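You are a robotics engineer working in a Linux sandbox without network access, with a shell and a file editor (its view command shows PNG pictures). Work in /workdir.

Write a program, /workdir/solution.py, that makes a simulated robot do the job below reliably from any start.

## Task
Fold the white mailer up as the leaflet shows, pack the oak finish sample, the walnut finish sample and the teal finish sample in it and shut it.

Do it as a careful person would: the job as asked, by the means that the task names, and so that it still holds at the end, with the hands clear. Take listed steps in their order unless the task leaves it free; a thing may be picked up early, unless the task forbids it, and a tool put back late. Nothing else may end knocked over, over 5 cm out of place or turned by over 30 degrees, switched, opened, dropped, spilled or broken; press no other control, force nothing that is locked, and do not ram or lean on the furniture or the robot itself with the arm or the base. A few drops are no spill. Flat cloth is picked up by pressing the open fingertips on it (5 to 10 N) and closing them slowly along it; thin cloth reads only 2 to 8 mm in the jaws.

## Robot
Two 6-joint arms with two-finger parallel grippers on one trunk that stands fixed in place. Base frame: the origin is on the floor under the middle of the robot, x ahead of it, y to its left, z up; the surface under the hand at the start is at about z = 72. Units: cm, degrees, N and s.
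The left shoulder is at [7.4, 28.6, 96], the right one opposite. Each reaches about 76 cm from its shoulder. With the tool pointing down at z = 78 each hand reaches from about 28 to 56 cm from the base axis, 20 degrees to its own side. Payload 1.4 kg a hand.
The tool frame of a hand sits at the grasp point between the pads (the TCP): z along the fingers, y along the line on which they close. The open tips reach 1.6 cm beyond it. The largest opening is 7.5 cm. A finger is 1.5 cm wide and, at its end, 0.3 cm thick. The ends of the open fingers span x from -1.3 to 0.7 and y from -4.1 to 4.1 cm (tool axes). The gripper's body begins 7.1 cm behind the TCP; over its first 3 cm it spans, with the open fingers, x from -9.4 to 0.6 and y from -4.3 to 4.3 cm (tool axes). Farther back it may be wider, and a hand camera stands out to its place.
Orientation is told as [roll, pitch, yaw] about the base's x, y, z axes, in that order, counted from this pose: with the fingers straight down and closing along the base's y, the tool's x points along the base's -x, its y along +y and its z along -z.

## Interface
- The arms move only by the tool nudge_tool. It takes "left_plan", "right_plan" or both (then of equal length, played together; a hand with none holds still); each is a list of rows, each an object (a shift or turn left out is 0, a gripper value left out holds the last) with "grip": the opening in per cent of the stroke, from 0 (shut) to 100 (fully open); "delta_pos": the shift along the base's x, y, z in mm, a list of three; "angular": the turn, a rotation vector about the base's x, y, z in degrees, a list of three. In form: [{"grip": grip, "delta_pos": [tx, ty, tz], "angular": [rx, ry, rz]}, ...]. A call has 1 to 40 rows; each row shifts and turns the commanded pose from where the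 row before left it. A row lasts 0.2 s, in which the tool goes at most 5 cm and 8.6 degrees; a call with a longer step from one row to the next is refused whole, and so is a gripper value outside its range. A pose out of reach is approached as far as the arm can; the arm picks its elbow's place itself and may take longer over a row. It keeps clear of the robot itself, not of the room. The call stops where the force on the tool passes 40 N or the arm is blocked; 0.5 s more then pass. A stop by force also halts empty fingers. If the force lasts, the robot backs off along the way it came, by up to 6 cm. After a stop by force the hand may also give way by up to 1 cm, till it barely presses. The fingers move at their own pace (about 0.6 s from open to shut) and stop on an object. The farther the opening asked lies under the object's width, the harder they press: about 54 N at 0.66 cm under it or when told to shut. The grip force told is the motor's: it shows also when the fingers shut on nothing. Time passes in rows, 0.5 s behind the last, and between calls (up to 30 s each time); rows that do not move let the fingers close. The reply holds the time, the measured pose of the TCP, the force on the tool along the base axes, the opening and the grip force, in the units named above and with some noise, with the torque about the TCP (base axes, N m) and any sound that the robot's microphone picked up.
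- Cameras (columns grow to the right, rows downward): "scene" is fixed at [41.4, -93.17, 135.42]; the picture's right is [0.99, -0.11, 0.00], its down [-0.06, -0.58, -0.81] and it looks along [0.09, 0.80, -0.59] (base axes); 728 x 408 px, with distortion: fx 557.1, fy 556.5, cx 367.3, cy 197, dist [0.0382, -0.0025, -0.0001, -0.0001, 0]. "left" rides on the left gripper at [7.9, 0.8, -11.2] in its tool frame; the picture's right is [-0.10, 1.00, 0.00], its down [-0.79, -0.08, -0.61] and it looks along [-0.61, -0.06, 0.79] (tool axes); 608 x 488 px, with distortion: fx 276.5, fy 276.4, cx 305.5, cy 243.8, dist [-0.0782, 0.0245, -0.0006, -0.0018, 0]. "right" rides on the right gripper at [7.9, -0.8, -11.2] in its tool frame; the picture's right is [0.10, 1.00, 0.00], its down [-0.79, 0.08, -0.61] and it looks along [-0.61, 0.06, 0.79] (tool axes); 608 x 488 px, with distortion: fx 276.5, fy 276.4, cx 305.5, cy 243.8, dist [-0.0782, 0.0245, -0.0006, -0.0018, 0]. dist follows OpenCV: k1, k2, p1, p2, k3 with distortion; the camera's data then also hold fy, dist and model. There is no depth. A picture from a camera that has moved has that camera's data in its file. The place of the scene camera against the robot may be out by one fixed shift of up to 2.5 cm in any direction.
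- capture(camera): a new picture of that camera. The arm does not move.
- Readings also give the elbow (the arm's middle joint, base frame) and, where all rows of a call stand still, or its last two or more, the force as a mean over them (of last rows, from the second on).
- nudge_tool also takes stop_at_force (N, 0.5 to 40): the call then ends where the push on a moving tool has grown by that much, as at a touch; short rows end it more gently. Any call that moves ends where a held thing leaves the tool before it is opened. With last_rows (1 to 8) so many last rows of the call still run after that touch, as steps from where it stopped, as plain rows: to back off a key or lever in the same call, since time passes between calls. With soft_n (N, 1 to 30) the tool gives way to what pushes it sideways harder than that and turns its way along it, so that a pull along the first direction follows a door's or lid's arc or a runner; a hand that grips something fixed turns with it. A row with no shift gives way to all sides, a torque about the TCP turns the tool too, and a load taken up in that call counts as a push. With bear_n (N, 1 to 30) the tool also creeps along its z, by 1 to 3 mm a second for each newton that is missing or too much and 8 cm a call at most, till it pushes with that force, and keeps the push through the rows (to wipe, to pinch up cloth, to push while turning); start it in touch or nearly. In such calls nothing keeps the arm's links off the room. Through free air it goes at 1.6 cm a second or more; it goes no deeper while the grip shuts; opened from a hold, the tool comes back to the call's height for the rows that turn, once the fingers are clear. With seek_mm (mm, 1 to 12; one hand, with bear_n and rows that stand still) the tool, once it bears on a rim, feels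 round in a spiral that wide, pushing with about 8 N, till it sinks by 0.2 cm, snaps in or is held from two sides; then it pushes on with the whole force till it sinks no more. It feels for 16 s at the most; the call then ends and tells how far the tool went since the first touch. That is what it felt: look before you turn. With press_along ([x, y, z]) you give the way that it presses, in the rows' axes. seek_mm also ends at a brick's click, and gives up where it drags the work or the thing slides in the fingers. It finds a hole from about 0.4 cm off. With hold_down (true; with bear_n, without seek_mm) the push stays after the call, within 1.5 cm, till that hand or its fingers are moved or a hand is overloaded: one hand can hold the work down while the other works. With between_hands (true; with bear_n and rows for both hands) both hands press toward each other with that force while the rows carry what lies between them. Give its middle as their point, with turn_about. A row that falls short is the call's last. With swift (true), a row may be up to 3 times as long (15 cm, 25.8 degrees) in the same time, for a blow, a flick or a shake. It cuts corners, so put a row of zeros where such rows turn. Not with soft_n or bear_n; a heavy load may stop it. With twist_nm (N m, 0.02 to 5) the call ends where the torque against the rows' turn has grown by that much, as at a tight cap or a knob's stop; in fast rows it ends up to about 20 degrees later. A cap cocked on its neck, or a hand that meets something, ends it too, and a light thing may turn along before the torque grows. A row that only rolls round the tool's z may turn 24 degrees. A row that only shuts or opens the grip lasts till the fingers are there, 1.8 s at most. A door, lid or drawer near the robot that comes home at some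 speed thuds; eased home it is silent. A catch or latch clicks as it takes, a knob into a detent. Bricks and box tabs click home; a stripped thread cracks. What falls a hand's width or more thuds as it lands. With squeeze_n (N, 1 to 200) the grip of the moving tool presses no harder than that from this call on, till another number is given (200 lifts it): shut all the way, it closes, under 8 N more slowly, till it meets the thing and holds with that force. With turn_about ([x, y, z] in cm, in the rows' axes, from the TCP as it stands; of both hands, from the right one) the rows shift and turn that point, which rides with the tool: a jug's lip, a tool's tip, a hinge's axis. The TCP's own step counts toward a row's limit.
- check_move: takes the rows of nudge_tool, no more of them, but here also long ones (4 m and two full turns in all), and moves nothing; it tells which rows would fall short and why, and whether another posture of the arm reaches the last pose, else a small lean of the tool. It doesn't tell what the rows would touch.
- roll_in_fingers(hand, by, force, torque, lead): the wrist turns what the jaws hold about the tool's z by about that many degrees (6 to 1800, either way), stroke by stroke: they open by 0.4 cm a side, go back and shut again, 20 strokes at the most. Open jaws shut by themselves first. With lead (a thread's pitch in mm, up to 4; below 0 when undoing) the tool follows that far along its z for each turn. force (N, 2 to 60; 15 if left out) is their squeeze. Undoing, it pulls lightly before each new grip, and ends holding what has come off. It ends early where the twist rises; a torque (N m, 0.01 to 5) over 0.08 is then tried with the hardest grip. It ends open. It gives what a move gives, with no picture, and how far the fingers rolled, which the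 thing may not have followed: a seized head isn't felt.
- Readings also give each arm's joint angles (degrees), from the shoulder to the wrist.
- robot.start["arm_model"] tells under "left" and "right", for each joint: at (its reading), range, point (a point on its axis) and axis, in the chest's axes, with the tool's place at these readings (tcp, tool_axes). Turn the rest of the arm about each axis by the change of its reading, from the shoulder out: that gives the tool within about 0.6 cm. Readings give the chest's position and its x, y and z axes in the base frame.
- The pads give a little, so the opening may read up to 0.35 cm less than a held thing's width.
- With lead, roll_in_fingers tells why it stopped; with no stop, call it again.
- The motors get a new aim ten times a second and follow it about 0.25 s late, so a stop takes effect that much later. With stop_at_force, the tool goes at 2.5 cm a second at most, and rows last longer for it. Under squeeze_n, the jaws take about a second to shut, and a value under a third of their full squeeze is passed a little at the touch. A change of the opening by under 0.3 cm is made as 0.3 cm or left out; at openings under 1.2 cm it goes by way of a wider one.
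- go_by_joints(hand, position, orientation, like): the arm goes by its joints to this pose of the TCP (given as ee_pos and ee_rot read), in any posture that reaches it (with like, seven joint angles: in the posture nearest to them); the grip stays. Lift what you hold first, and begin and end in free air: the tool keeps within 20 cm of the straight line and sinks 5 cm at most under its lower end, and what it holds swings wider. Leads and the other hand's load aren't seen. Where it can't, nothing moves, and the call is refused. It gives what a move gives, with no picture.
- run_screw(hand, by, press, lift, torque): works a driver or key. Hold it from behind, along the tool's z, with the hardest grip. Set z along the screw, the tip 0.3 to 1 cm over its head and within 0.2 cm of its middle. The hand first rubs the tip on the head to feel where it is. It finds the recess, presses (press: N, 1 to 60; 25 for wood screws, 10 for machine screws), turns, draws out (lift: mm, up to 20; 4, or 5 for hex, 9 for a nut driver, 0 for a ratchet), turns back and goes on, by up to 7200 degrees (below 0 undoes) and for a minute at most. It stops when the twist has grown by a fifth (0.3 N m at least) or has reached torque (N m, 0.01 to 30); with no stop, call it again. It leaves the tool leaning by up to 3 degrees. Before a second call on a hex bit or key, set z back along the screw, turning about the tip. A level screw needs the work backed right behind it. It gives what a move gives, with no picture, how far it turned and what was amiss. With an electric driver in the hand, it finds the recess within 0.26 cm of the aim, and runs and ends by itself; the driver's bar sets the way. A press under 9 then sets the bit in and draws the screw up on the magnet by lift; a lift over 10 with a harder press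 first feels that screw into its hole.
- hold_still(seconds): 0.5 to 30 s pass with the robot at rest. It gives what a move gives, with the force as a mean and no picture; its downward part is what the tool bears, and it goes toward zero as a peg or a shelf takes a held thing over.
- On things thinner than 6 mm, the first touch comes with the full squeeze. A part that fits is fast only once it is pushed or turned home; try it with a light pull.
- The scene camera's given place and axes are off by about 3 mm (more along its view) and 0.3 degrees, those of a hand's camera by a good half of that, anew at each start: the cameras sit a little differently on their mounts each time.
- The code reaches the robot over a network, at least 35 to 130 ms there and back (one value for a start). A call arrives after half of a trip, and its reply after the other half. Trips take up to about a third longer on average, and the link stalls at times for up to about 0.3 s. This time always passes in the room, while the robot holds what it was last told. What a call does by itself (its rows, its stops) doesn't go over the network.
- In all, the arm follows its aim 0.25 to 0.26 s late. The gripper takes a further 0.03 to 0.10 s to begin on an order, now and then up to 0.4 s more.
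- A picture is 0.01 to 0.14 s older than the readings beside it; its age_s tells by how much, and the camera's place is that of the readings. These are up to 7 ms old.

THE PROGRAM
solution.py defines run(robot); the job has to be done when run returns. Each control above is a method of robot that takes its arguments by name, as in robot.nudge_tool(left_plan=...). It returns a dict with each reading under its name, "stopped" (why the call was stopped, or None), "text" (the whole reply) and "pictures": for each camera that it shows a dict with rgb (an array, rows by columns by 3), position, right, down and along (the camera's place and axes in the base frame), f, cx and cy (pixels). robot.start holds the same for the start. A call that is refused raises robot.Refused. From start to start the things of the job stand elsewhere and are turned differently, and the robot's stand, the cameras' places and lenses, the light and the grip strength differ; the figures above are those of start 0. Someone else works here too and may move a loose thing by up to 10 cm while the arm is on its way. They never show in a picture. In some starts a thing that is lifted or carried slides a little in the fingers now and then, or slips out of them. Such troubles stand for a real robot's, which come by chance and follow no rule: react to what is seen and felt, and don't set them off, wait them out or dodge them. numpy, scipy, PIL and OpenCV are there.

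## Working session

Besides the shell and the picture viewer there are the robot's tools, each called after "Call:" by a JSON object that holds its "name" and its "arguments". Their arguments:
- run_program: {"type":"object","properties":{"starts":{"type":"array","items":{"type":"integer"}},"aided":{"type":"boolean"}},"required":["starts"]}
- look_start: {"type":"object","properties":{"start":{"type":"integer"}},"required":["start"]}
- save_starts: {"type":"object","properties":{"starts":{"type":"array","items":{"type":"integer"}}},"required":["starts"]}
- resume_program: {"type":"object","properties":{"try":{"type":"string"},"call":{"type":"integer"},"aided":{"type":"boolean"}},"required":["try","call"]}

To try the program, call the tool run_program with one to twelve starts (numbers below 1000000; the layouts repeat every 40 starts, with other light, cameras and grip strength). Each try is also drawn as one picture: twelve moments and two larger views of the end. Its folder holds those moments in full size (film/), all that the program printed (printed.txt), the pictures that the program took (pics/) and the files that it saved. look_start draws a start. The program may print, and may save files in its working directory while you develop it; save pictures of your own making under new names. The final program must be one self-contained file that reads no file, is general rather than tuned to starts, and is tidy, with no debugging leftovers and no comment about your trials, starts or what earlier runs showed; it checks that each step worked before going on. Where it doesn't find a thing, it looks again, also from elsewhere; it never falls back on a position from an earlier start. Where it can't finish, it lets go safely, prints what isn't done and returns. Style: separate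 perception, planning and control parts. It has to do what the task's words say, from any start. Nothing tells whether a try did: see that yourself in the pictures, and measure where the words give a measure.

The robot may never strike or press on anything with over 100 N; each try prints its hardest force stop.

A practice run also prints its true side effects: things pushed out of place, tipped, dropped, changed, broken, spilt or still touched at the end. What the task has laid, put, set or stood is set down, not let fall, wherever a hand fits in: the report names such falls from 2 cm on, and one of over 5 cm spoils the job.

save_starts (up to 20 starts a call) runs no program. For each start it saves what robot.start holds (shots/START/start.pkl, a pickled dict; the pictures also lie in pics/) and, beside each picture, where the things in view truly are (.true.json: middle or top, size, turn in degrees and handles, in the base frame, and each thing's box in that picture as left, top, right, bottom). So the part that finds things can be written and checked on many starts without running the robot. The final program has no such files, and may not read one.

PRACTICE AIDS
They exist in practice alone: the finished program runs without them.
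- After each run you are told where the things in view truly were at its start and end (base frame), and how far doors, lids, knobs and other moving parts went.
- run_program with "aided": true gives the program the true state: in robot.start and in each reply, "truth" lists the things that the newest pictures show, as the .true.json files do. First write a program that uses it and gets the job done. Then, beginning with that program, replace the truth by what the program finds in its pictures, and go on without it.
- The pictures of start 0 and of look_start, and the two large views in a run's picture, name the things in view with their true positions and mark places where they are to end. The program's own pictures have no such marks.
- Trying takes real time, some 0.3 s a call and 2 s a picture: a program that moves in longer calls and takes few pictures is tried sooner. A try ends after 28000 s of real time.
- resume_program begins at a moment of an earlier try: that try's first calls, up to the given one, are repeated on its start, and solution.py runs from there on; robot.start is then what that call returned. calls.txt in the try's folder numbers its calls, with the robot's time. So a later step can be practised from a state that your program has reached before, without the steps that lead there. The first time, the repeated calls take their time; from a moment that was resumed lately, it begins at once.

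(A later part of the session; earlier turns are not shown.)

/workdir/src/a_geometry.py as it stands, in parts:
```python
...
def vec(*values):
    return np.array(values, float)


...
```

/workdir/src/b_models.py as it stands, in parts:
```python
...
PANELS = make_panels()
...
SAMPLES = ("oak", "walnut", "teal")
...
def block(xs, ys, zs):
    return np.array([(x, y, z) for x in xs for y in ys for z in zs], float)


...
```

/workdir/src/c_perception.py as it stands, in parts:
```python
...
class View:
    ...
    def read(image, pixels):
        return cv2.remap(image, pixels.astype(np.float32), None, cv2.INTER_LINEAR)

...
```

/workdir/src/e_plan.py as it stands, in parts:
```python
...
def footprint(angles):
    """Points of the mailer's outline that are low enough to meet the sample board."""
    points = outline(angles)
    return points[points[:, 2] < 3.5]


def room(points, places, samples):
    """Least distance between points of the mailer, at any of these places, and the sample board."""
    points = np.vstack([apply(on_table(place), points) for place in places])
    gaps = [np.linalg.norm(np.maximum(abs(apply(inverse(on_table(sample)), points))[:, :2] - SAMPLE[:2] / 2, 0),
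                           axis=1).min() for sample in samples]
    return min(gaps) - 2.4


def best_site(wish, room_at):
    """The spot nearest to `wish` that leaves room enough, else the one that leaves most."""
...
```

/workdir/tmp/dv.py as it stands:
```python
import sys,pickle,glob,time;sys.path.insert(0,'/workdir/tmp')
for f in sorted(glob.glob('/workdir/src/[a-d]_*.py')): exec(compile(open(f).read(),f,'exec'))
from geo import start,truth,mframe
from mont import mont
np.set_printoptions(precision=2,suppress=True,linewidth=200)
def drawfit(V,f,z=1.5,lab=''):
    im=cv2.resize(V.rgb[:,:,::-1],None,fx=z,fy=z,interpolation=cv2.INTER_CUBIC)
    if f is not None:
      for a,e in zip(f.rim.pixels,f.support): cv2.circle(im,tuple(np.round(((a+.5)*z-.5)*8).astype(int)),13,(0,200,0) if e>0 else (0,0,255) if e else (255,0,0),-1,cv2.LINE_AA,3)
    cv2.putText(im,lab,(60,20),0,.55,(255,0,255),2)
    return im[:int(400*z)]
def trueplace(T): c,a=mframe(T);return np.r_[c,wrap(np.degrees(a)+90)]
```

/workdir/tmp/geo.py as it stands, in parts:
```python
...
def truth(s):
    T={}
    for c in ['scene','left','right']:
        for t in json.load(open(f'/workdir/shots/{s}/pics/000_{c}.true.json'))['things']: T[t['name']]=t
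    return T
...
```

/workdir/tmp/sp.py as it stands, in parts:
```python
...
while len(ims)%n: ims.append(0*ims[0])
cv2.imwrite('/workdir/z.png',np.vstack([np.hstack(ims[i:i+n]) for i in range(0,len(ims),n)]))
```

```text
truly, parts that move: white mailer front wall turns from 90 (shut) to 0 (open) degrees: 0 at the start, -0.2 to 129 on the way, 89.2 at the end; white mailer right front ear turns from 90 (shut) to 0 (open) degrees: -0 at the start, -0 to 151.2 on the way, 89.5 at the end; white mailer right outer wall turns from 90 (shut) to 0 (open) degrees: -0 at the start, -0.2 to 90.4 on the way, 89.6 at the end; white mailer right inner wall turns from 90 (shut) to 0 (open) degrees: 0 at the start, 0 to 109.7 on the way, 90 at the end; white mailer right wall top turns from 90 (shut) to 0 (open) degrees: 0 at the start, 0 to 98.1 on the way, 89.3 at the end; white mailer right back ear turns from 90 (shut) to 0 (open) degrees: 0 at the start, -54.2 to 153.1 on the way, 89.5 at the end; white mailer left front ear turns from 90 (shut) to 0 (open) degrees: -0 at the start, -0 to 150.6 on the way, 89.5 at the end; white mailer back wall turns from 90 (shut) to 0 (open) degrees: -0 at the start, -0 to 154.9 on the way, 91.2 at the end
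The mailer is folded, packed and shut.

start 88: the program ran to its end; ended at 646 s after 364 calls; force stops 0; side effects: none; picture: runs/095_start88/film.png
truly, at the start (base frame, cm): white mailer middle [40.8, 13.3, 72.1], turned -117.0 degrees; oak finish sample middle [34.9, -23.5, 74.2], turned -108.0 degrees; white mailer inside top [41.1, 13.1, 72.3], turned -117.0 degrees; walnut finish sample middle [43.4, -26.3, 74.2], turned -108.0 degrees; teal finish sample middle [52.0, -29.1, 74.2], turned -108.0 degrees; white mailer right front ear middle [27.5, 6.7, 72.1], turned to -0.0 degrees (shut 90.0, open 0.0); white mailer right outer wall middle [34.8, 1.7, 72.1], turned to -0.0 degrees (shut 90.0, open 0.0); white mailer right wall top middle [33.1, -1.5, 72.1], turned to 0.0 degrees (shut 90.0, open 0.0); white mailer right inner wall middle [31.5, -4.6, 72.1], turned to 0.0 degrees (shut 90.0, open 0.0); sample board middle [43.4, -26.3, 72.7], turned -108.0 degrees; white mailer front wall middle [32.9, 17.4, 72.1], turned to 0.0 degrees (shut 90.0, open 0.0); white mailer right back ear middle [43.1, -1.4, 72.1], turned to 0.0 degrees (shut 90.0, open 0.0); white mailer right lid wing middle [51.4, -4.6, 72.1], turned to 0.0 degrees (shut 90.0, open 0.0); white mailer back wall middle [48.7, 9.2, 72.1], turned to -0.0 degrees (shut 90.0, open 0.0); white mailer left front ear middle [38.5, 28.0, 72.1], turned to -0.0 degrees (shut 90.0, open 0.0); white mailer left outer wall middle [46.8, 25.0, 72.1], turned to -0.0 degrees (shut 90.0, open 0.0)
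truly, at the end (base frame, cm): white mailer middle [41.5, 6.3, 72.1], turned -89.0 degrees; oak finish sample middle [42.1, 5.2, 73.1], turned -179.0 degrees; white mailer inside top [41.9, 6.4, 72.3], turned -89.0 degrees; walnut finish sample middle [42.0, 5.3, 74.7], turned -179.0 degrees; teal finish sample middle [41.9, 5.4, 76.3], turned -179.0 degrees; white mailer left wall top middle [41.4, 15.9, 78.7], turned to 81.0 degrees (shut 90.0, open 0.0); white mailer right wall top middle [41.6, -3.2, 78.7], turned to 81.4 degrees (shut 90.0, open 0.0); white mailer left lid wing middle [41.5, 14.9, 76.0], turned to 92.6 degrees (shut 90.0, open 0.0); white mailer left inner wall middle [41.4, 15.5, 75.6], turned to 98.3 degrees (shut 90.0, open 0.0); white mailer left outer wall middle [41.3, 16.2, 75.4], turned to 89.6 degrees (shut 90.0, open 0.0); white mailer right lid wing middle [41.7, -2.2, 76.0], turned to 93.6 degrees (shut 90.0, open 0.0); white mailer right inner wall middle [41.6, -2.8, 75.6], turned to 97.9 degrees (shut 90.0, open 0.0); white mailer right outer wall middle [41.6, -3.5, 75.4], turned to 89.6 degrees (shut 90.0, open 0.0); white mailer lid middle [41.5, 6.3, 78.4], turned to 91.2 degrees (shut 90.0, open 0.0); white mailer right back ear middle [44.6, -3.1, 75.2], turned to 89.5 degrees (shut 90.0, open 0.0); white mailer front wall middle [35.8, 6.3, 75.4], turned to 89.2 degrees (shut 90.0, open 0.0)
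truly, parts that move: white mailer right front ear turns from 90 (shut) to 0 (open) degrees: -0 at the start, -0 to 150 on the way, 89.5 at the end; white mailer right outer wall turns from 90 (shut) to 0 (open) degrees: -0 at the start, -0.2 to 90.4 on the way, 89.6 at the end; white mailer right wall top turns from 90 (shut) to 0 (open) degrees: 0 at the start, 0 to 98.1 on the way, 81.4 at the end; white mailer right inner wall turns from 90 (shut) to 0 (open) degrees: 0 at the start, 0 to 106.1 on the way, 97.9 at the end; white mailer front wall turns from 90 (shut) to 0 (open) degrees: 0 at the start, -0.1 to 130.3 on the way, 89.2 at the end; white mailer right back ear turns from 90 (shut) to 0 (open) degrees: 0 at the start, -51.9 to 156.8 on the way, 89.5 at the end; white mailer right lid wing turns from 90 (shut) to 0 (open) degrees: 0 at the start, 0 to 157.8 on the way, 93.6 at the end; white mailer back wall turns from 90 (shut) to 0 (open) degrees: -0 at the start, -0 to 154.2 on the way, 91.2 at the end
Setback in trying to pack the walnut sample: the walnut sample slipped out of the fingers.
The mailer is folded, packed and shut.

start 89: the program ran to its end; ended at 630 s after 344 calls; force stops 0; side effects: none; picture: runs/095_start89/film.png
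truly, at the start (base frame, cm): white mailer middle [40.6, 16.3, 72.1], turned -127.0 degrees; oak finish sample middle [54.9, -17.0, 74.2], turned 99.0 degrees; white mailer inside top [40.9, 16.1, 72.3], turned -127.0 degrees; walnut finish sample middle [46.0, -18.5, 74.2], turned 99.0 degrees; teal finish sample middle [37.1, -19.9, 74.2], turned 99.0 degrees; white shop rag middle [15.0, -62.0, 90.3], its own corners [[7.8, -69.1, 90.1], [8.4, -69.2, 90.3], [8.5, -68.9, 90.4], [8.1, -68.4, 90.6]], 27% lying open; white mailer right outer wall middle [32.8, 5.8, 72.1], turned to -0.0 degrees (shut 90.0, open 0.0); white mailer right front ear middle [26.4, 11.9, 72.1], turned to -0.0 degrees (shut 90.0, open 0.0); lipping strip middle [40.0, -65.0, 90.9], turned 90.0 degrees; white mailer right wall top middle [30.6, 2.9, 72.1], turned to -0.0 degrees (shut 90.0, open 0.0); white mailer right inner wall middle [28.5, 0.1, 72.1], turned to 0.0 degrees (shut 90.0, open 0.0); white mailer front wall middle [33.4, 21.6, 72.1], turned to 0.0 degrees (shut 90.0, open 0.0); white mailer right back ear middle [40.5, 1.4, 72.1], turned to 0.0 degrees (shut 90.0, open 0.0); white mailer back wall middle [47.7, 11.0, 72.1], turned to -0.0 degrees (shut 90.0, open 0.0); white mailer right lid wing middle [48.1, -3.1, 72.1], turned to 0.0 degrees (shut 90.0, open 0.0); white mailer left front ear middle [40.7, 31.2, 72.1], turned to -0.0 degrees (shut 90.0, open 0.0)
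truly, at the end (base frame, cm): white mailer middle [40.3, 7.2, 72.1], turned -89.0 degrees; oak finish sample middle [41.0, 6.0, 73.1], turned 1.0 degrees; white mailer inside top [40.7, 7.2, 72.3], turned -89.0 degrees; walnut finish sample middle [40.8, 6.3, 74.7], turned 0.0 degrees; teal finish sample middle [41.0, 6.2, 76.3], turned 1.0 degrees; white mailer left wall top middle [40.2, 16.7, 78.7], turned to 89.0 degrees (shut 90.0, open 0.0); white mailer right wall top middle [40.4, -2.4, 78.7], turned to 85.7 degrees (shut 90.0, open 0.0); white mailer left lid wing middle [40.3, 15.8, 76.0], turned to 92.4 degrees (shut 90.0, open 0.0); white mailer left outer wall middle [40.2, 17.0, 75.4], turned to 89.6 degrees (shut 90.0, open 0.0); white mailer left inner wall middle [40.2, 16.3, 75.5], turned to 90.4 degrees (shut 90.0, open 0.0); white mailer right lid wing middle [40.5, -1.4, 76.0], turned to 92.9 degrees (shut 90.0, open 0.0); white mailer right outer wall middle [40.4, -2.7, 75.4], turned to 89.6 degrees (shut 90.0, open 0.0); white mailer right inner wall middle [40.4, -2.0, 75.5], turned to 93.6 degrees (shut 90.0, open 0.0); white mailer lid middle [40.3, 7.2, 78.4], turned to 91.3 degrees (shut 90.0, open 0.0); white mailer right back ear middle [43.5, -2.3, 75.2], turned to 89.5 degrees (shut 90.0, open 0.0); white mailer front wall middle [34.6, 7.1, 75.4], turned to 89.2 degrees (shut 90.0, open 0.0)
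truly, parts that move: white mailer right outer wall turns from 90 (shut) to 0 (open) degrees: -0 at the start, -0.2 to 90.4 on the way, 89.6 at the end; white mailer right front ear turns from 90 (shut) to 0 (open) degrees: -0 at the start, -1 to 149.4 on the way, 89.5 at the end; white mailer right wall top turns from 90 (shut) to 0 (open) degrees: -0 at the start, -0 to 98 on the way, 85.7 at the end; white mailer right inner wall turns from 90 (shut) to 0 (open) degrees: 0 at the start, 0 to 101.2 on the way, 93.6 at the end; white mailer front wall turns from 90 (shut) to 0 (open) degrees: 0 at the start, 0 to 134.8 on the way, 89.2 at the end; white mailer right back ear turns from 90 (shut) to 0 (open) degrees: 0 at the start, -50.6 to 157 on the way, 89.5 at the end; white mailer back wall turns from 90 (shut) to 0 (open) degrees: -0 at the start, -0 to 153.9 on the way, 91.2 at the end; white mailer right lid wing turns from 90 (shut) to 0 (open) degrees: 0 at the start, 0 to 156.5 on the way, 92.9 at the end
The mailer is folded, packed and shut.
```

```bash
cd /workdir && ls runs/095_start83 runs/095_start83/pics | head -60 | tr '\n' ' '; head -c 1500 runs/095_start83/calls.txt
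```

```text
runs/095_start83: calls.txt film film.png pics printed.txt solution.py  runs/095_start83/pics: 000_left.json 000_left.png 000_right.json 000_right.png 000_scene.json 000_scene.png 001_left.json 001_left.png 003_left.json 003_left.png 004_right.json 004_right.png 007_left.json 007_left.png 008_right.json 008_right.png 010_left.json 010_left.png 011_right.json 011_right.png 014_left.json 014_left.png 015_right.json 015_right.png 017_right.json 017_right.png 019_right.json 019_right.png 031_left.json 031_left.png 032_right.json 032_right.png 043_left.json 043_left.png 044_right.json 044_right.png 057_right.json 057_right.png 066_right.json 066_right.png 075_right.json 075_right.png 092_right.json 092_right.png 105_right.json 105_right.png 115_left.json 115_left.png 116_right.json 116_right.png 125_right.json 1 0.1 s capture
2 2.7 s nudge_tool
3 2.8 s capture
4 3.1 s capture
5 6.0 s nudge_tool
6 6.0 s capture
7 6.3 s capture
8 9.5 s nudge_tool
9 9.6 s capture
10 9.9 s capture
11 12.5 s nudge_tool
12 12.5 s capture
13 12.8 s capture
14 15.1 s nudge_tool
15 15.1 s capture
16 16.6 s nudge_tool
17 16.6 s capture
18 19.1 s nudge_tool
19 21.3 s nudge_tool
20 24.1 s nudge_tool
21 25.4 s nudge_tool
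22 26.7 s nudge_tool
23 27.7 s nudge_tool
24 29.4 s nudge_tool
25 31.3 s nudge_tool
26 31.4 s capture
27 31.7 s capture
28 33.9 s nudge_tool
29 35.9 s nudge_tool
30 38.7 s nudge_tool
31 40.4 s nudge_tool
32 42.1 s nudge_tool
33 43.7 s nudge_tool
34 45.1 s nudge_tool
35 47.1 s nudge_tool
36 47.1 s capture
37 47.4 s capture
38 50.3 s nudge_tool
39 51.4 s nudge_tool
40 54.2 s nudge_tool
41 55.8 s nudge_tool
42 56.9 s nudge_tool
43 58.7 s nudge_tool
44 61.5 s nudge_tool
45 63.2 s nudge_tool
46 64.5 s nudge_tool
47 64.6 s capture
48 66.2 s nudge_tool
49 67.4 s nudge_tool
50 69.4 s nudge_tool
51 72.2 s nudge_tool
52 73.5 s nudge_tool
53 74.9 s nudge_tool
54 75.0 s capture
55 77.0 s nudge_tool
56 78.2 s nudge_tool
57 79.8 s nudge_tool
58 82.6 s nudge_tool
59 83.8 s nudge_tool
60 85.1 s nudge_tool
61 85.2 s capture
62 87.8 s nudge_tool
63 90.6 s nudge_tool
64 91.6 s nudge_tool
65 92.6 s nudge_tool
66 93.3 s nudge_tool
67 94.1 s nudge_tool
68 94.9 s nudge_tool
69 101.5 s hold_still
70 104.0 s nudge_tool
71 106.9 s nudge_tool
72 111.7 s nudge_tool
73 114.3 s nudge_tool
74 114.3 s capture
75 115.8 s nudge
```

View /workdir/runs/095_start84/film.png

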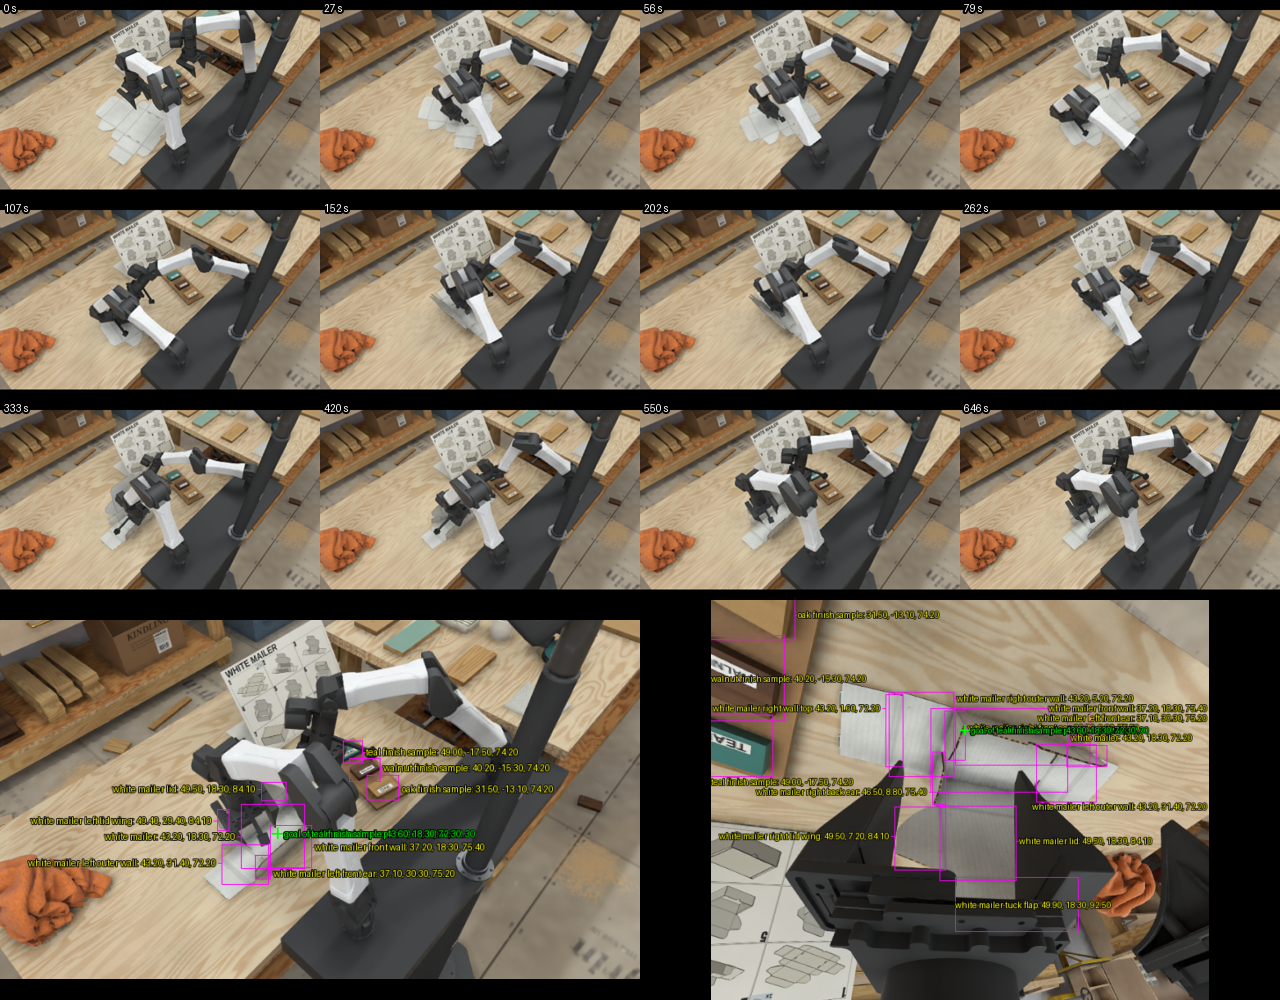

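```bash
cd /workdir && for d in runs/094_start*; do echo $d; grep -B3 -A5 -m1 "== 3 fold_front" $d/log.txt | cut -c1-150 | grep -v "== 3"; done; for s in 80 81 84; do ls runs/095_start$s/pics | grep png | tr '\n' ' ' | sed 's/.png//g; s/_left/L/g; s/_right/R/g'; echo; done
```

```text
runs/094_start41
95#62 stand_bac:1191 L[5.8 0.1 12.9]l50 bw=72 B[4. -0. -0.2] tilt72
100#63 stand_bac:1193 L[-0. 0.1 1.4]l23e[-0.4 0.1 0.6] R[-9.6 -3.2 1.1]l42 bw=61 B[1.5 0.1 1.1] tilt9
103#64 stand_bac:1195 L[0.8 0. 0.]l22 fw=10 B[2.3 0.1 1.6]
LOOK 16 right share 0.88 score 26 [41.5 13.3 78.] B[0.8 -0.2 -1.4] bw 62/61 fw 12/10
104#66 fold_fron:1245 R[-11.6 -2.7 0.1]l39e[-1.4 0.8 -0.7] fw=4
105#67 fold_fron:1246 R[-10.9 -2.8 2.2]l38e[-0.9 0.7 -0.5] fw=23
106#68 fold_fron:1246 R[-8.9 -3.2 4.5]l39e[0.4 0.3 1.5] fw=48 B[1.3 -0.3 0.4]
107#69 fold_fron:1246 R[-6.2 -3.2 6.]l34e[1.1 0.3 1.9] fw=77
runs/094_start42
112#72 stand_bac:1191 L[5.6 0.2 13.]l50 bw=73 B[4. -0. -0.5] tilt73
117#73 stand_bac:1193 L[-0.1 -0.2 1.5]l23e[-0.5 -0.2 0.7] R[-9.8 -3.1 1.]l42e[-0.3 0.4 0.1] bw=62 fw=2 B[1.4 -0.1 0.1] tilt8
120#74 stand_bac:1195 L[0.9 -0.1 0.4]l22 fw=0 B[2.3 0. 0.7]
LOOK 18 right share 0.90 score 35 [40.1 12.5 83.8] B[1.1 -0.4 -2.] bw 63/62 fw 11/0
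121#76 fold_fron:1245 R[-10. -3.5 1.4]l43e[0.2 -0. 0.6]
122#77 fold_fron:1246 R[-7.5 -4.3 5.9]l46e[2.4 -0.8 3.1]
124#78 fold_fron:1246 R[-5.7 -3.5 4.6]l32
124#79 fold_fron:1246 R[-4.4 -3.4 4.6]l33
runs/094_start44
154#92 stand_bac:1191 L[5.9 0.2 12.9]l50 bw=73 B[4. 0.3 0.2] tilt73
158#93 stand_bac:1193 L[0.2 0.1 1.5]l23e[-0.2 0.1 0.8] R[-9.8 -3. 0.8]l42e[-0.3 0.5 -0.1] bw=62 fw=4 B[1.3 0.5 1.3] tilt9
161#94 stand_bac:1195 L[0.7 -0. 0.4]l23 fw=12 B[1.8 0.4 1.4]
LOOK 20 right FAILED [39.2 12.2 75.4] B[1.1 0.4 1.4] bw 62/62 fw 12/12
162#96 fold_fron:1245 R[-11. -2.9 -0.1]l40e[-0.8 0.6 -0.9] fw=8
164#97 fold_fron:1246 R[-10.7 -2.9 2.1]l38e[-0.7 0.6 -0.7] fw=15 tilt3 stopped in row 5 (right hand): the arm was blocked (hand on something outside);
!! TROUBLE stopped in row 5 (right hand): the arm was blocked (hand on something outside); the commanded pose is now the measured one
runs/094_start46
118#74 stand_bac:1191 L[5.7 -0. 12.8]l50 bw=73 B[4.2 -0. 0.] tilt73
123#75 stand_bac:1193 L[-0. -0.3 1.3]l23e[-0.4 -0.3 0.6] R[-9.6 -3.4 0.8]l42 bw=62 fw=3 B[1.6 -0. 2.3] tilt8
126#76 stand_bac:1195 L[0.9 -0.2 0.3]l22 fw=8 B[2.4 0.1 2.3]
LOOK 19 right share 0.88 score 27 [40.6 12.6 84.4] B[0.9 -0.2 -1.] bw 63/62 fw 12/8
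127#78 fold_fron:1245 R[-11.4 -2.6 0.]l39e[-1.2 0.9 -0.8] fw=4
129#79 fold_fron:1246 R[-10.7 -2.7 2.4]l39e[-0.8 0.8 -0.4] fw=26
130#80 fold_fron:1246 R[-9.4 -3.1 3.9]l38e[-0.1 0.4 0.8] fw=42 B[1.4 -0.4 0.8]
131#81 fold_fron:1246 R[-6.1 -3.2 5.9]l34e[1.7 0.3 1.9] fw=76
runs/094_start47
117#78 stand_bac:1191 L[5.7 0.1 13.1]l50 bw=72 B[4.1 -0. -0.1] tilt73
122#79 stand_bac:1193 L[-0.1 -0.1 1.7]l23e[-0.5 -0.1 0.9] R[-9.8 -3.1 0.8]l41 bw=62 B[1.3 0.1 0.4] tilt9
124#80 stand_bac:1195 L[0.7 -0. 0.4]l22 fw=10 B[2. 0.2 1.]
LOOK 20 right share 0.88 score 27 [40.1 12.4 75.3] B[0.8 -0.2 -1.] bw 62/62 fw 12/10
125#82 fold_fron:1245 R[-11.3 -3. -0.1]l40e[-1.1 0.5 -0.9] fw=4
127#83 fold_fron:1246 R[-10.6 -2.9 2.5]l38e[-0.7 0.6 -0.3] fw=29
128#84 fold_fron:1246 R[-8.9 -3. 4.5]l38e[0.4 0.5 1.3] fw=52
129#85 fold_fron:1246 R[-6.4 -3.1 5.6]l33e[0.9 0.4 1.4] fw=77
runs/094_start48
112#75 stand_bac:1191 L[5.8 0.1 13.]l50 bw=72 B[4.3 0.1 0.2] tilt73
116#76 stand_bac:1193 L[-0.1 -0.3 1.6]l23e[-0.5 -0.3 0.8] R[-9.4 -3.4 0.8]l42 bw=61 fw=2 B[1.9 -0. 1.9] tilt8
119#77 stand_bac:1195 L[0.9 -0.3 0.4]l22 fw=9 B[2.7 0.1 2.5]
LOOK 20 right share 0.88 score 28 [40.4 12.6 86.6] B[1.1 -0.3 -1.] bw 62/61 fw 12/9
120#79 fold_fron:1245 R[-11.3 -2.9 -0.1]l39e[-1.1 0.6 -0.9] fw=4
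122#80 fold_fron:1246 R[-10.7 -2.8 2.4]l38e[-0.8 0.7 -0.3] fw=27
123#81 fold_fron:1246 R[-8.8 -3.1 4.5]l38e[0.5 0.4 1.4] fw=50
124#82 fold_fron:1246 R[-6.3 -3.4 5.6]l33e[0.9 0.1 1.3] fw=76
runs/094_start50
110#75 stand_bac:1191 L[5.8 0.3 12.9]l51 bw=74 B[4.2 0. -0.3] tilt74
115#76 stand_bac:1193 L[0.3 0.2 1.4]l23e[-0.1 0.2 0.6] R[-9.6 -3.2 1.]l42 bw=62 B[1.6 0. 2.] tilt9
118#77 stand_bac:1195 L[1.1 0.1 0.2]l22 fw=9 B[2.4 0.1 2.6]
LOOK 19 right share 0.88 score 26 [41.4 12.8 85.6] B[0.8 -0.2 -1.1] bw 63/63 fw 12/9
119#79 fold_fron:1245 R[-11.5 -2.4 -0.]l39e[-1.3 1.1 -0.8] fw=4
120#80 fold_fron:1246 R[-10.7 -2.5 2.7]l39e[-0.8 1. -0.] fw=28
121#81 fold_fron:1246 R[-8.8 -2.8 4.8]l37e[0.2 0.7 1.5] fw=52 B[1.1 -0.3 0.1]
122#82 fold_fron:1246 R[-6.2 -3. 5.8]l33e[0.9 0.5 1.8] fw=78
runs/094_start51
132#86 stand_bac:1191 L[5.7 0.1 13.]l50 bw=71 B[4.4 -0.1 2.1] tilt71
137#87 stand_bac:1193 L[-0.1 -0.1 1.4]l23e[-0.5 -0.1 0.6] R[-9.8 -3.2 0.9]l42 bw=60 fw=6 B[1.3 -0.4 2.1] tilt7
140#88 stand_bac:1195 L[0.7 -0.2 0.5]l22 fw=12 B[2. -0.4 2.7]
LOOK 24 right share 0.93 score 28 [40.1 12.2 82.] B[0.7 -0.5 0.1] bw 62/61 fw 12/12
141#90 fold_fron:1245 R[-11.5 -2.6 -0.2]l39e[-1.3 0.9 -1.] fw=5
142#91 fold_fron:1246 R[-10.6 -2.5 2.5]l39e[-0.7 1. -0.2] fw=30
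143#92 fold_fron:1246 R[-8.8 -2.9 4.4]l38e[0.4 0.6 1.2] fw=52 B[1. -0.5 1.2]
144#93 fold_fron:1246 R[-6.4 -3. 5.7]l33e[0.9 0.5 1.4] fw=76
runs/094_start55
115#74 stand_bac:1191 L[5.9 -0. 13.]l50 bw=73 B[4.1 0.1 0.3] tilt73
120#75 stand_bac:1193 L[0.2 -0.2 1.5]l23e[-0.2 -0.2 0.8] R[-9.6 -3.1 0.9]l42 bw=62 B[1.3 0.1 1.6] tilt9
122#76 stand_bac:1195 L[0.8 -0.2 0.5]l22 fw=9 B[1.7 0.1 1.6]
LOOK 19 right share 0.94 score 32 [42.5 12.5 78.1] B[0.4 -0.1 -0.6] bw 62/62 fw 12/9
124#78 fold_fron:1245 R[-11.4 -2.7 0.2]l39e[-1.2 0.8 -0.6]
126#79 fold_fron:1246 R[-10.5 -2.7 2.7]l39e[-0.6 0.8 -0.1] fw=33
126#80 fold_fron:1246 R[-8.4 -2.9 4.6]l37e[0.6 0.6 1.2] fw=58 B[0.7 -0.2 0.5]
128#81 fold_fron:1246 R[-6.6 -2.9 5.4]l32e[0.4 0.6 1.] fw=78
runs/094_start56
93#60 stand_bac:1191 L[5.7 0.1 13.1]l50 bw=73 B[4. -0. 0.2] tilt73
98#61 stand_bac:1193 L[0. -0.1 1.7]l23e[-0.4 -0.1 0.9] R[-9.7 -3.4 0.9]l42 bw=62 B[1.3 0.1 2.5] tilt9
100#62 stand_bac:1195 L[0.8 -0.2 0.5]l22 fw=8 B[2. 0.2 2.5]
LOOK 16 right share 0.94 score 30 [39.9 12.5 85.3] B[0.5 -0.3 -0.6] bw 62/62 fw 12/8
101#64 fold_fron:1245 R[-11.6 -3. -0.1]l39e[-1.4 0.5 -0.9] fw=5
102#65 fold_fron:1246 R[-10.8 -2.9 2.5]l39e[-0.9 0.6 -0.2] fw=29
104#66 fold_fron:1246 R[-8.6 -3.1 4.8]l39e[0.6 0.4 1.7] fw=58
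105#67 fold_fron:1246 R[-6.2 -3.1 5.6]l33e[0.7 0.4 1.5] fw=82
runs/094_start57
124#82 stand_bac:1191 L[6. 0.1 13.1]l50 bw=73 B[4.2 -0. 0.1] tilt73
129#83 stand_bac:1193 L[-0. -0.1 1.7]l23e[-0.4 -0.1 0.9] R[-9.5 -3.3 1.]l41 bw=62 fw=4 B[1.5 0.1 1.9] tilt9
132#84 stand_bac:1195 L[0.9 -0.2 0.6]l22 fw=7 B[2.3 0.1 1.9]
LOOK 21 right share 0.93 score 37 [40.7 13.1 82.3] B[0.8 -0.4 -0.7] bw 61/62 fw 12/7
133#86 fold_fron:1245 R[-11.4 -2.9 0.]l39e[-1.2 0.6 -0.8] fw=5
134#87 fold_fron:1246 R[-10.7 -3. 2.4]l38e[-0.8 0.5 -0.4] fw=26
135#88 fold_fron:1246 R[-9. -3.3 4.2]l38e[0.2 0.2 1.1] fw=46 B[1.3 -0.5 1.6]
136#89 fold_fron:1246 R[-6.1 -3.4 5.9]l33e[1.4 0.1 1.8] fw=77
runs/094_start60
128#85 stand_bac:1191 L[5.9 -0.1 12.8]l50 bw=73 B[4.9 -0.4 4.3] tilt73
132#86 stand_bac:1193 L[0. -0.3 1.3]l23e[-0.4 -0.3 0.6] R[-9.7 -3.3 0.8]l41 bw=60 low=-1 B[1.4 -1.1 4.3] tilt8
135#87 stand_bac:1195 L[0.9 -0.4 0.3]l22 B[2.1 -1.1 6.1]
LOOK 21 right share 0.92 score 35 [39. 15.1 84.4] B[0.9 -0.8 -0.2] bw 62/60 fw 10/0
136#89 fold_fron:1245 R[-9.7 -3.5 1.5]l43e[0.5 -0. 0.7]
137#90 fold_fron:1246 R[-7.4 -4.2 6.2]l47e[2.5 -0.7 3.4]
138#91 fold_fron:1246 R[-5.8 -3.4 4.5]l32
139#92 fold_fron:1246 R[-4.6 -3.6 4.7]l32
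000L 000R 000_scene 001L 003L 004R 007L 008R 011L 012R 014L 015R 018R 020R 022R 034L 035R 046L 047R 060R 069R 086R 101R 111L 112R 137R 158R 168R 196R 204R 232L 237L 263L 289L 303L 311R 317L 325L 328R 335L 343L 346R 352L 361L 366R 380R 390R 395R 419R 420R 
000L 000R 000_scene 001L 004L 005R 007L 008R 011L 012R 014L 015R 018R 029L 030R 042L 043R 055L 056R 068R 077R 086R 094R 103R 111R 120R 133L 134R 146R 161R 181R 190L 191R 218R 240R 249R 273R 284R 292R 320L 324L 353L 362L 395L 409L 416R 422L 431L 434R 441L 449L 450R 452L 454L 456L 460R 462R 464R 471R 477L 485L 489R 494R 500L 508L 514R 527R 540R 545R 568R 569R 
000L 000R 000_scene 001L 003L 004R 007L 008R 010L 011R 014L 015R 017R 029L 030R 041L 042R 054L 055R 068R 077R 093R 117R 129L 130R 158R 180R 189R 213R 226R 241R 250L 251R 260R 276R 292R 304R 321L 322R 331R 333R 347L 348R 356R 358R 372L 373R 382R 384R 
```

```bash
cd /workdir && sed -n 150,354p runs/095_start84/calls.txt | awk '{printf "%s:%s%s ", $1, $2, ($4=="capture"?"C":($4=="hold_still"?"H":""))}'; echo; cat > tmp/pp.py <<'E'
import sys,cv2,numpy as np,glob,json
# pp.py RUN_START idx ... -> z.png (pictures of a run's pics folder)
r,s=sys.argv[1].split('_');ims=[]
for i in sys.argv[2:]:
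    f=glob.glob(f'/workdir/runs/{int(r):03d}_start{s}/pics/{int(i):03d}_*.png')[0];im=cv2.imread(f);cv2.putText(im,f.split('/')[-1][:-4],(5,20),0,.6,(0,0,255),2);ims.append(im)
n=min(len(ims),3 if len(ims)!=4 else 2)
while len(ims)%n: ims.append(0*ims[0])
cv2.imwrite('/workdir/z.png',np.vstack([np.hstack(ims[i:i+n]) for i in range(0,len(ims),n)]))
E
rm -f z.png; python tmp/pp.py 95_84 189 213 226 241 260 276 292 304 331; cat runs/095_start84/pics/304_right.json
```

```text
150:268.9C 151:271.3 152:275.1 153:277.0 154:280.2 155:286.4 156:287.5 157:290.3 158:290.3C 159:293.3 160:294.7 161:295.6 162:296.7 163:297.7 164:298.6 165:299.6 166:300.5 167:305.0H 168:307.6 169:311.3 170:312.5 171:313.4 172:314.4 173:315.4 174:316.3 175:317.3 176:318.0 177:322.6H 178:325.0 179:327.6 180:327.6C 181:333.1 182:334.7 183:335.6 184:336.6 185:337.5 186:338.5 187:339.4 188:340.4 189:344.9H 190:347.5 191:349.9 192:349.9C 193:355.7 194:356.8 195:357.9 196:358.8 197:359.8 198:360.5 199:361.5 200:362.2 201:363.0 202:363.8 203:368.3H 204:371.1 205:373.4 206:373.5C 207:377.2 208:378.9 209:380.3 210:381.6 211:382.8 212:384.2 213:386.9 214:387.0C 215:389.1C 216:393.6 217:396.2 218:398.2 219:401.9 220:405.6 221:406.8 222:409.5 223:409.6C 224:412.4 225:413.5 226:414.5 227:415.3 228:416.1 229:416.9 230:417.6 231:418.4 232:419.1 233:419.9 234:420.6 235:425.2H 236:427.8 237:430.1 238:430.1C 239:435.6 240:436.9 241:437.9 242:438.6 243:439.4 244:440.2 245:440.9 246:442.2 247:443.6 248:444.7 249:445.6 250:450.2H 251:452.8 252:455.1 253:455.1C 254:461.3 255:462.5 256:463.6 257:464.6 258:465.4 259:466.1 260:466.9 261:471.4H 262:474.0 263:476.5 264:476.6C 265:480.0 266:483.5 267:485.0 268:486.5 269:487.4 270:489.0 271:490.2 272:492.7 273:493.6 274:496.2 275:497.2 276:498.9 277:500.1 278:501.4 279:504.2 280:504.2C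 281:505.9C 282:510.2 283:512.7 284:514.7 285:517.8 286:521.6 287:522.8 288:525.5 289:525.6C 290:526.8 291:526.8C 292:530.5 293:533.8 294:534.8 295:536.1 296:537.2 297:539.0 298:541.8 299:542.9 300:544.2 301:545.4 302:546.8 303:549.5 304:549.5C 305:551.6C 306:556.1 307:558.7 308:560.7 309:564.0 310:567.8 311:568.9 312:571.7 313:571.7C 314:572.9 315:573.0C 316:576.3 317:579.6 318:580.6 319:581.9 320:583.1 321:584.9 322:587.6 323:588.6 324:589.9 325:591.1 326:592.5 327:595.2 328:595.3C 329:597.2C 330:601.8 331:604.4 332:606.3 333:609.5 334:613.3 335:614.4 336:617.2 337:617.2C 338:618.4 339:618.5C 340:621.8 341:625.2 342:626.7 343:628.0 344:629.4 345:630.6 346:632.8 347:634.3 348:635.2 349:638.0 350:639.0 351:640.3 352:641.5 353:642.9 354:645.7 
{"position": [24.83, 5.16, 102.59], "right": [-0.331, 0.9182, 0.2174], "down": [0.6074, 0.031, 0.7938], "along": [0.7222, 0.3948, -0.568], "f": 276.5, "cx": 305.5, "cy": 243.8, "fy": 276.4, "dist": [-0.0782, 0.0245, -0.0006, -0.0018, 0], "model": "radial", "age_s": 0.045}
```

View /workdir/z.png

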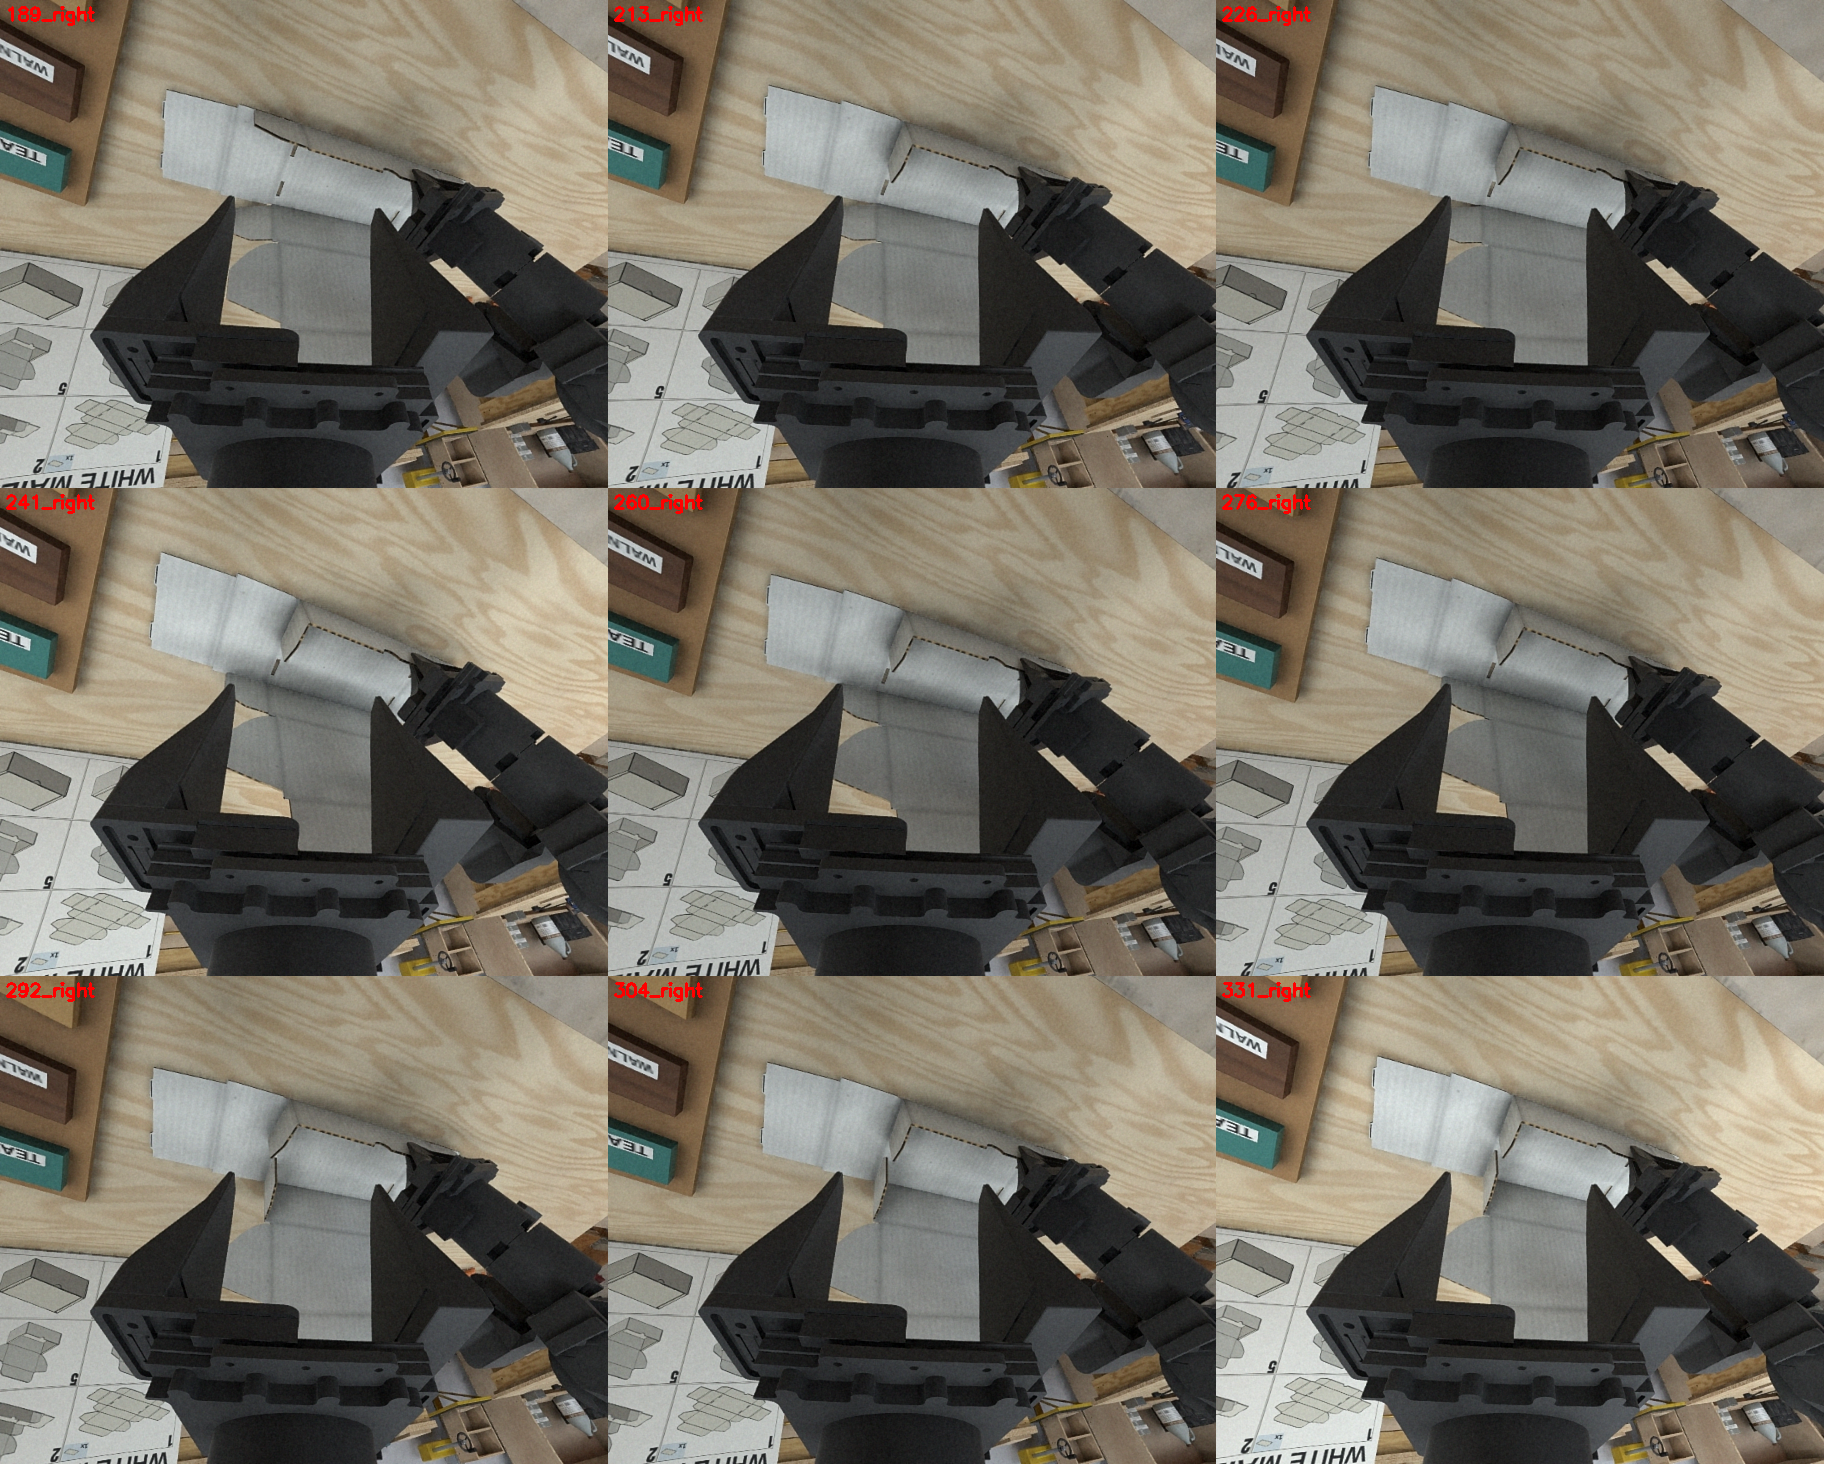

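```bash
cd /workdir && python off.py 4 -v 2>&1 | awk '/hold_fron/{f=1} /move_to_m/{f=0} f' | cut -c1-150 | head -75; cat > tmp/sites.py <<'E'
exec(open('/workdir/tmp/dv.py').read())
sys.path.insert(0,'/workdir/tmp')
from geo import truth
A=dict.fromkeys(PANELS,0.);A.update({'front wall':80,'back wall':89})
pts=np.vstack([footprint(A), block((-2, 2), [-26.5], [0])])
o=[]
for n in range(40):
    T=truth(n);B=[np.r_[T[k+' finish sample']['centre'][:2],T[k+' finish sample']['yaw']] for k in SAMPLES]
    f=lambda xy: room(pts, [(*xy, h) for h in (0, 15, 30)], B)
    s=best_site(vec(39.5,11),f)
    alt=[(x,min(y for y in np.arange(11,40) if f((x,y))>1)) for x in (35,36.5,38)]
    if s[1]>11.5: print(n,s,alt)
E
python tmp/sites.py
```

```text
   hold_fron:1315 r[ 11   9 101  71  90  11] 
   hold_fron:1317 l[ 47  14 106  46 107  35] 
   hold_fron:1320 l[ 45  31 118  14 109  31] 
   hold_fron:1321 l[ 45  31 118  14 109  31] 
   carry:1361 l[  5  21 132  24  65 -85] 
   hold_fron:1326 l[  5  21 134  23  65 -85] 
   hold_fron:1328 r[49 42 60 68 85 35] 
   fold_ear:1394 r[24 79 46 31 36 28] 
   fold_ear:1395 r[25 66 77  7 38 36] 
   fold_ear:1395 r[27 61 88 -5 41 43] 
   fold_ear:1395 r[ 29  58  99 -20  47  54] 
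   fold_ear:1395 r[ 33  55 109 -35  58  67] 
   fold_ear:1395 r[ 38  54 114 -43  71  77] 
   fold_ear:1395 r[ 43  54 114 -45  83  86] 
   fold_ear:1395 r[ 44  56 110 -43  87  88] 
   fold_ear:1397 r[ 25  35 128 -33  55  64] 
   fold_ear:1394 r[ 50  34 122 -12  74 -20] 
   fold_ear:1395 r[ 46  38 115  -8  72 -23] 
   fold_ear:1395 r[ 45  40 110  -5  72 -24] 
   fold_ear:1395 r[ 46  43 105  -3  72 -23] 
   fold_ear:1395 r[ 47  45 100  -1  73 -22] 
   fold_ear:1395 r[ 49  47  97   0  74 -21] 
   fold_ear:1395 arms 2.7 root root r[ 51  47  96   0  75 -19] 
!! fold_ear:1395 arms 2.5 root root r[ 51  47  96   0  75 -19] [40. 19.  0.]
   fold_ear:1397 r[ 37  30 110   8  67 -32] 
   fold_ears:1411 r[49 42 60 69 85 35] 
   square_wa:1422 l[  5  20 135  22  65 -85] 
   nudge_bac:1440 lean6 r[29 63 41 39 40 39] 
   nudge_bac:1441 lean3 r[30 61 42 42 41 39] 
   nudge_bac:1443 r[31 62 40 47 42 39] 
   nudge_bac:1444 lean3 r[28 32 82 47 59 33] 
   square_wa:1426 r[49 42 60 68 85 35] 
   roll_side:1460 r[ 17  46 106  14  50  22] 
   roll_side:1461 l[ -7  23 132  30  50 -99] r[ 17  50 106  10  50  22] 
   roll_side:1462 r[ 23  51 103   7  52  29] 
   roll_side:1463 l[  5  20 135  22  65 -85] 
   roll_side:1464 r[ 45  33 104   3  87  46] 
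   roll_side:1467 r[ 49  34 102   5  98  46] 
   roll_side:1467 r[ 52  40  90  19 106  48] 
   roll_side:1467 arms 3.2 root root r[ 55  47  77  32 113  50] 
!! roll_side:1467 arms 2.2 root f1 r[ 56  53  71  37 115  51] [40. 19.  0.]
   roll_side:1470 arms 2.5 root root r[ 56  54  72  33 116  51] 
   roll_side:1470 arms 3.5 root root r[ 56  55  73  31 116  51] 
   roll_side:1470 arms 2.7 rail m5 r[ 56  57  74  28 116  51] 
!! roll_side:1470 arms 2.0 rail m5 r[ 56  58  75  27 116  51] [40. 19.  0.]
   pinch_wal:1479 arms 2.7 rail m5 r[ 55  56  78  25 116  51] 
   pinch_wal:1483 arms 2.7 rail m5 r[ 55  56  78  25 116  51] 
   pinch_wal:1484 arms 2.7 rail m5 r[ 57  54  85  10 127  46] 
   press_hom:1491 arms 2.8 rail m5 r[ 57  55  85   9 127  46] 
   press_hom:1491 arms 2.8 rail m5 r[ 57  55  85   9 127  46] 
   press_hom:1492 arms 2.8 rail m5 r[ 57  55  85   9 127  46] 
   lock_wall:1522 arms 2.9 rail m5 r[ 57  55  85   9 127  46] 
   lock_wall:1523 arms 2.9 rail m5 r[ 57  55  85   9 127  46] 
   let_go:1370 arms 2.9 rail m5 l[  5  20 135  22  65 -85] 
   let_go:1371 arms 2.9 rail m5 l[  5  20 135  22  65 -85] 
!! let_go:1372 arms 2.2 root m5 l[  0  10 130  39  65 -90] [40. 19.  0.]
   lock_wall:1526 arms 2.7 root m5 l[ -6   7 109  62  80 -21] 
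   carry:1361 r[ 45  42 114 -14 121  34] Traceback (most recent call last):
  File "/workdir/tmp/sites.py", line 5, in <module>
    pts=np.vstack([footprint(A), block((-2, 2), [-26.5], [0])])
                   ^^^^^^^^^
NameError: name 'footprint' is not defined
```

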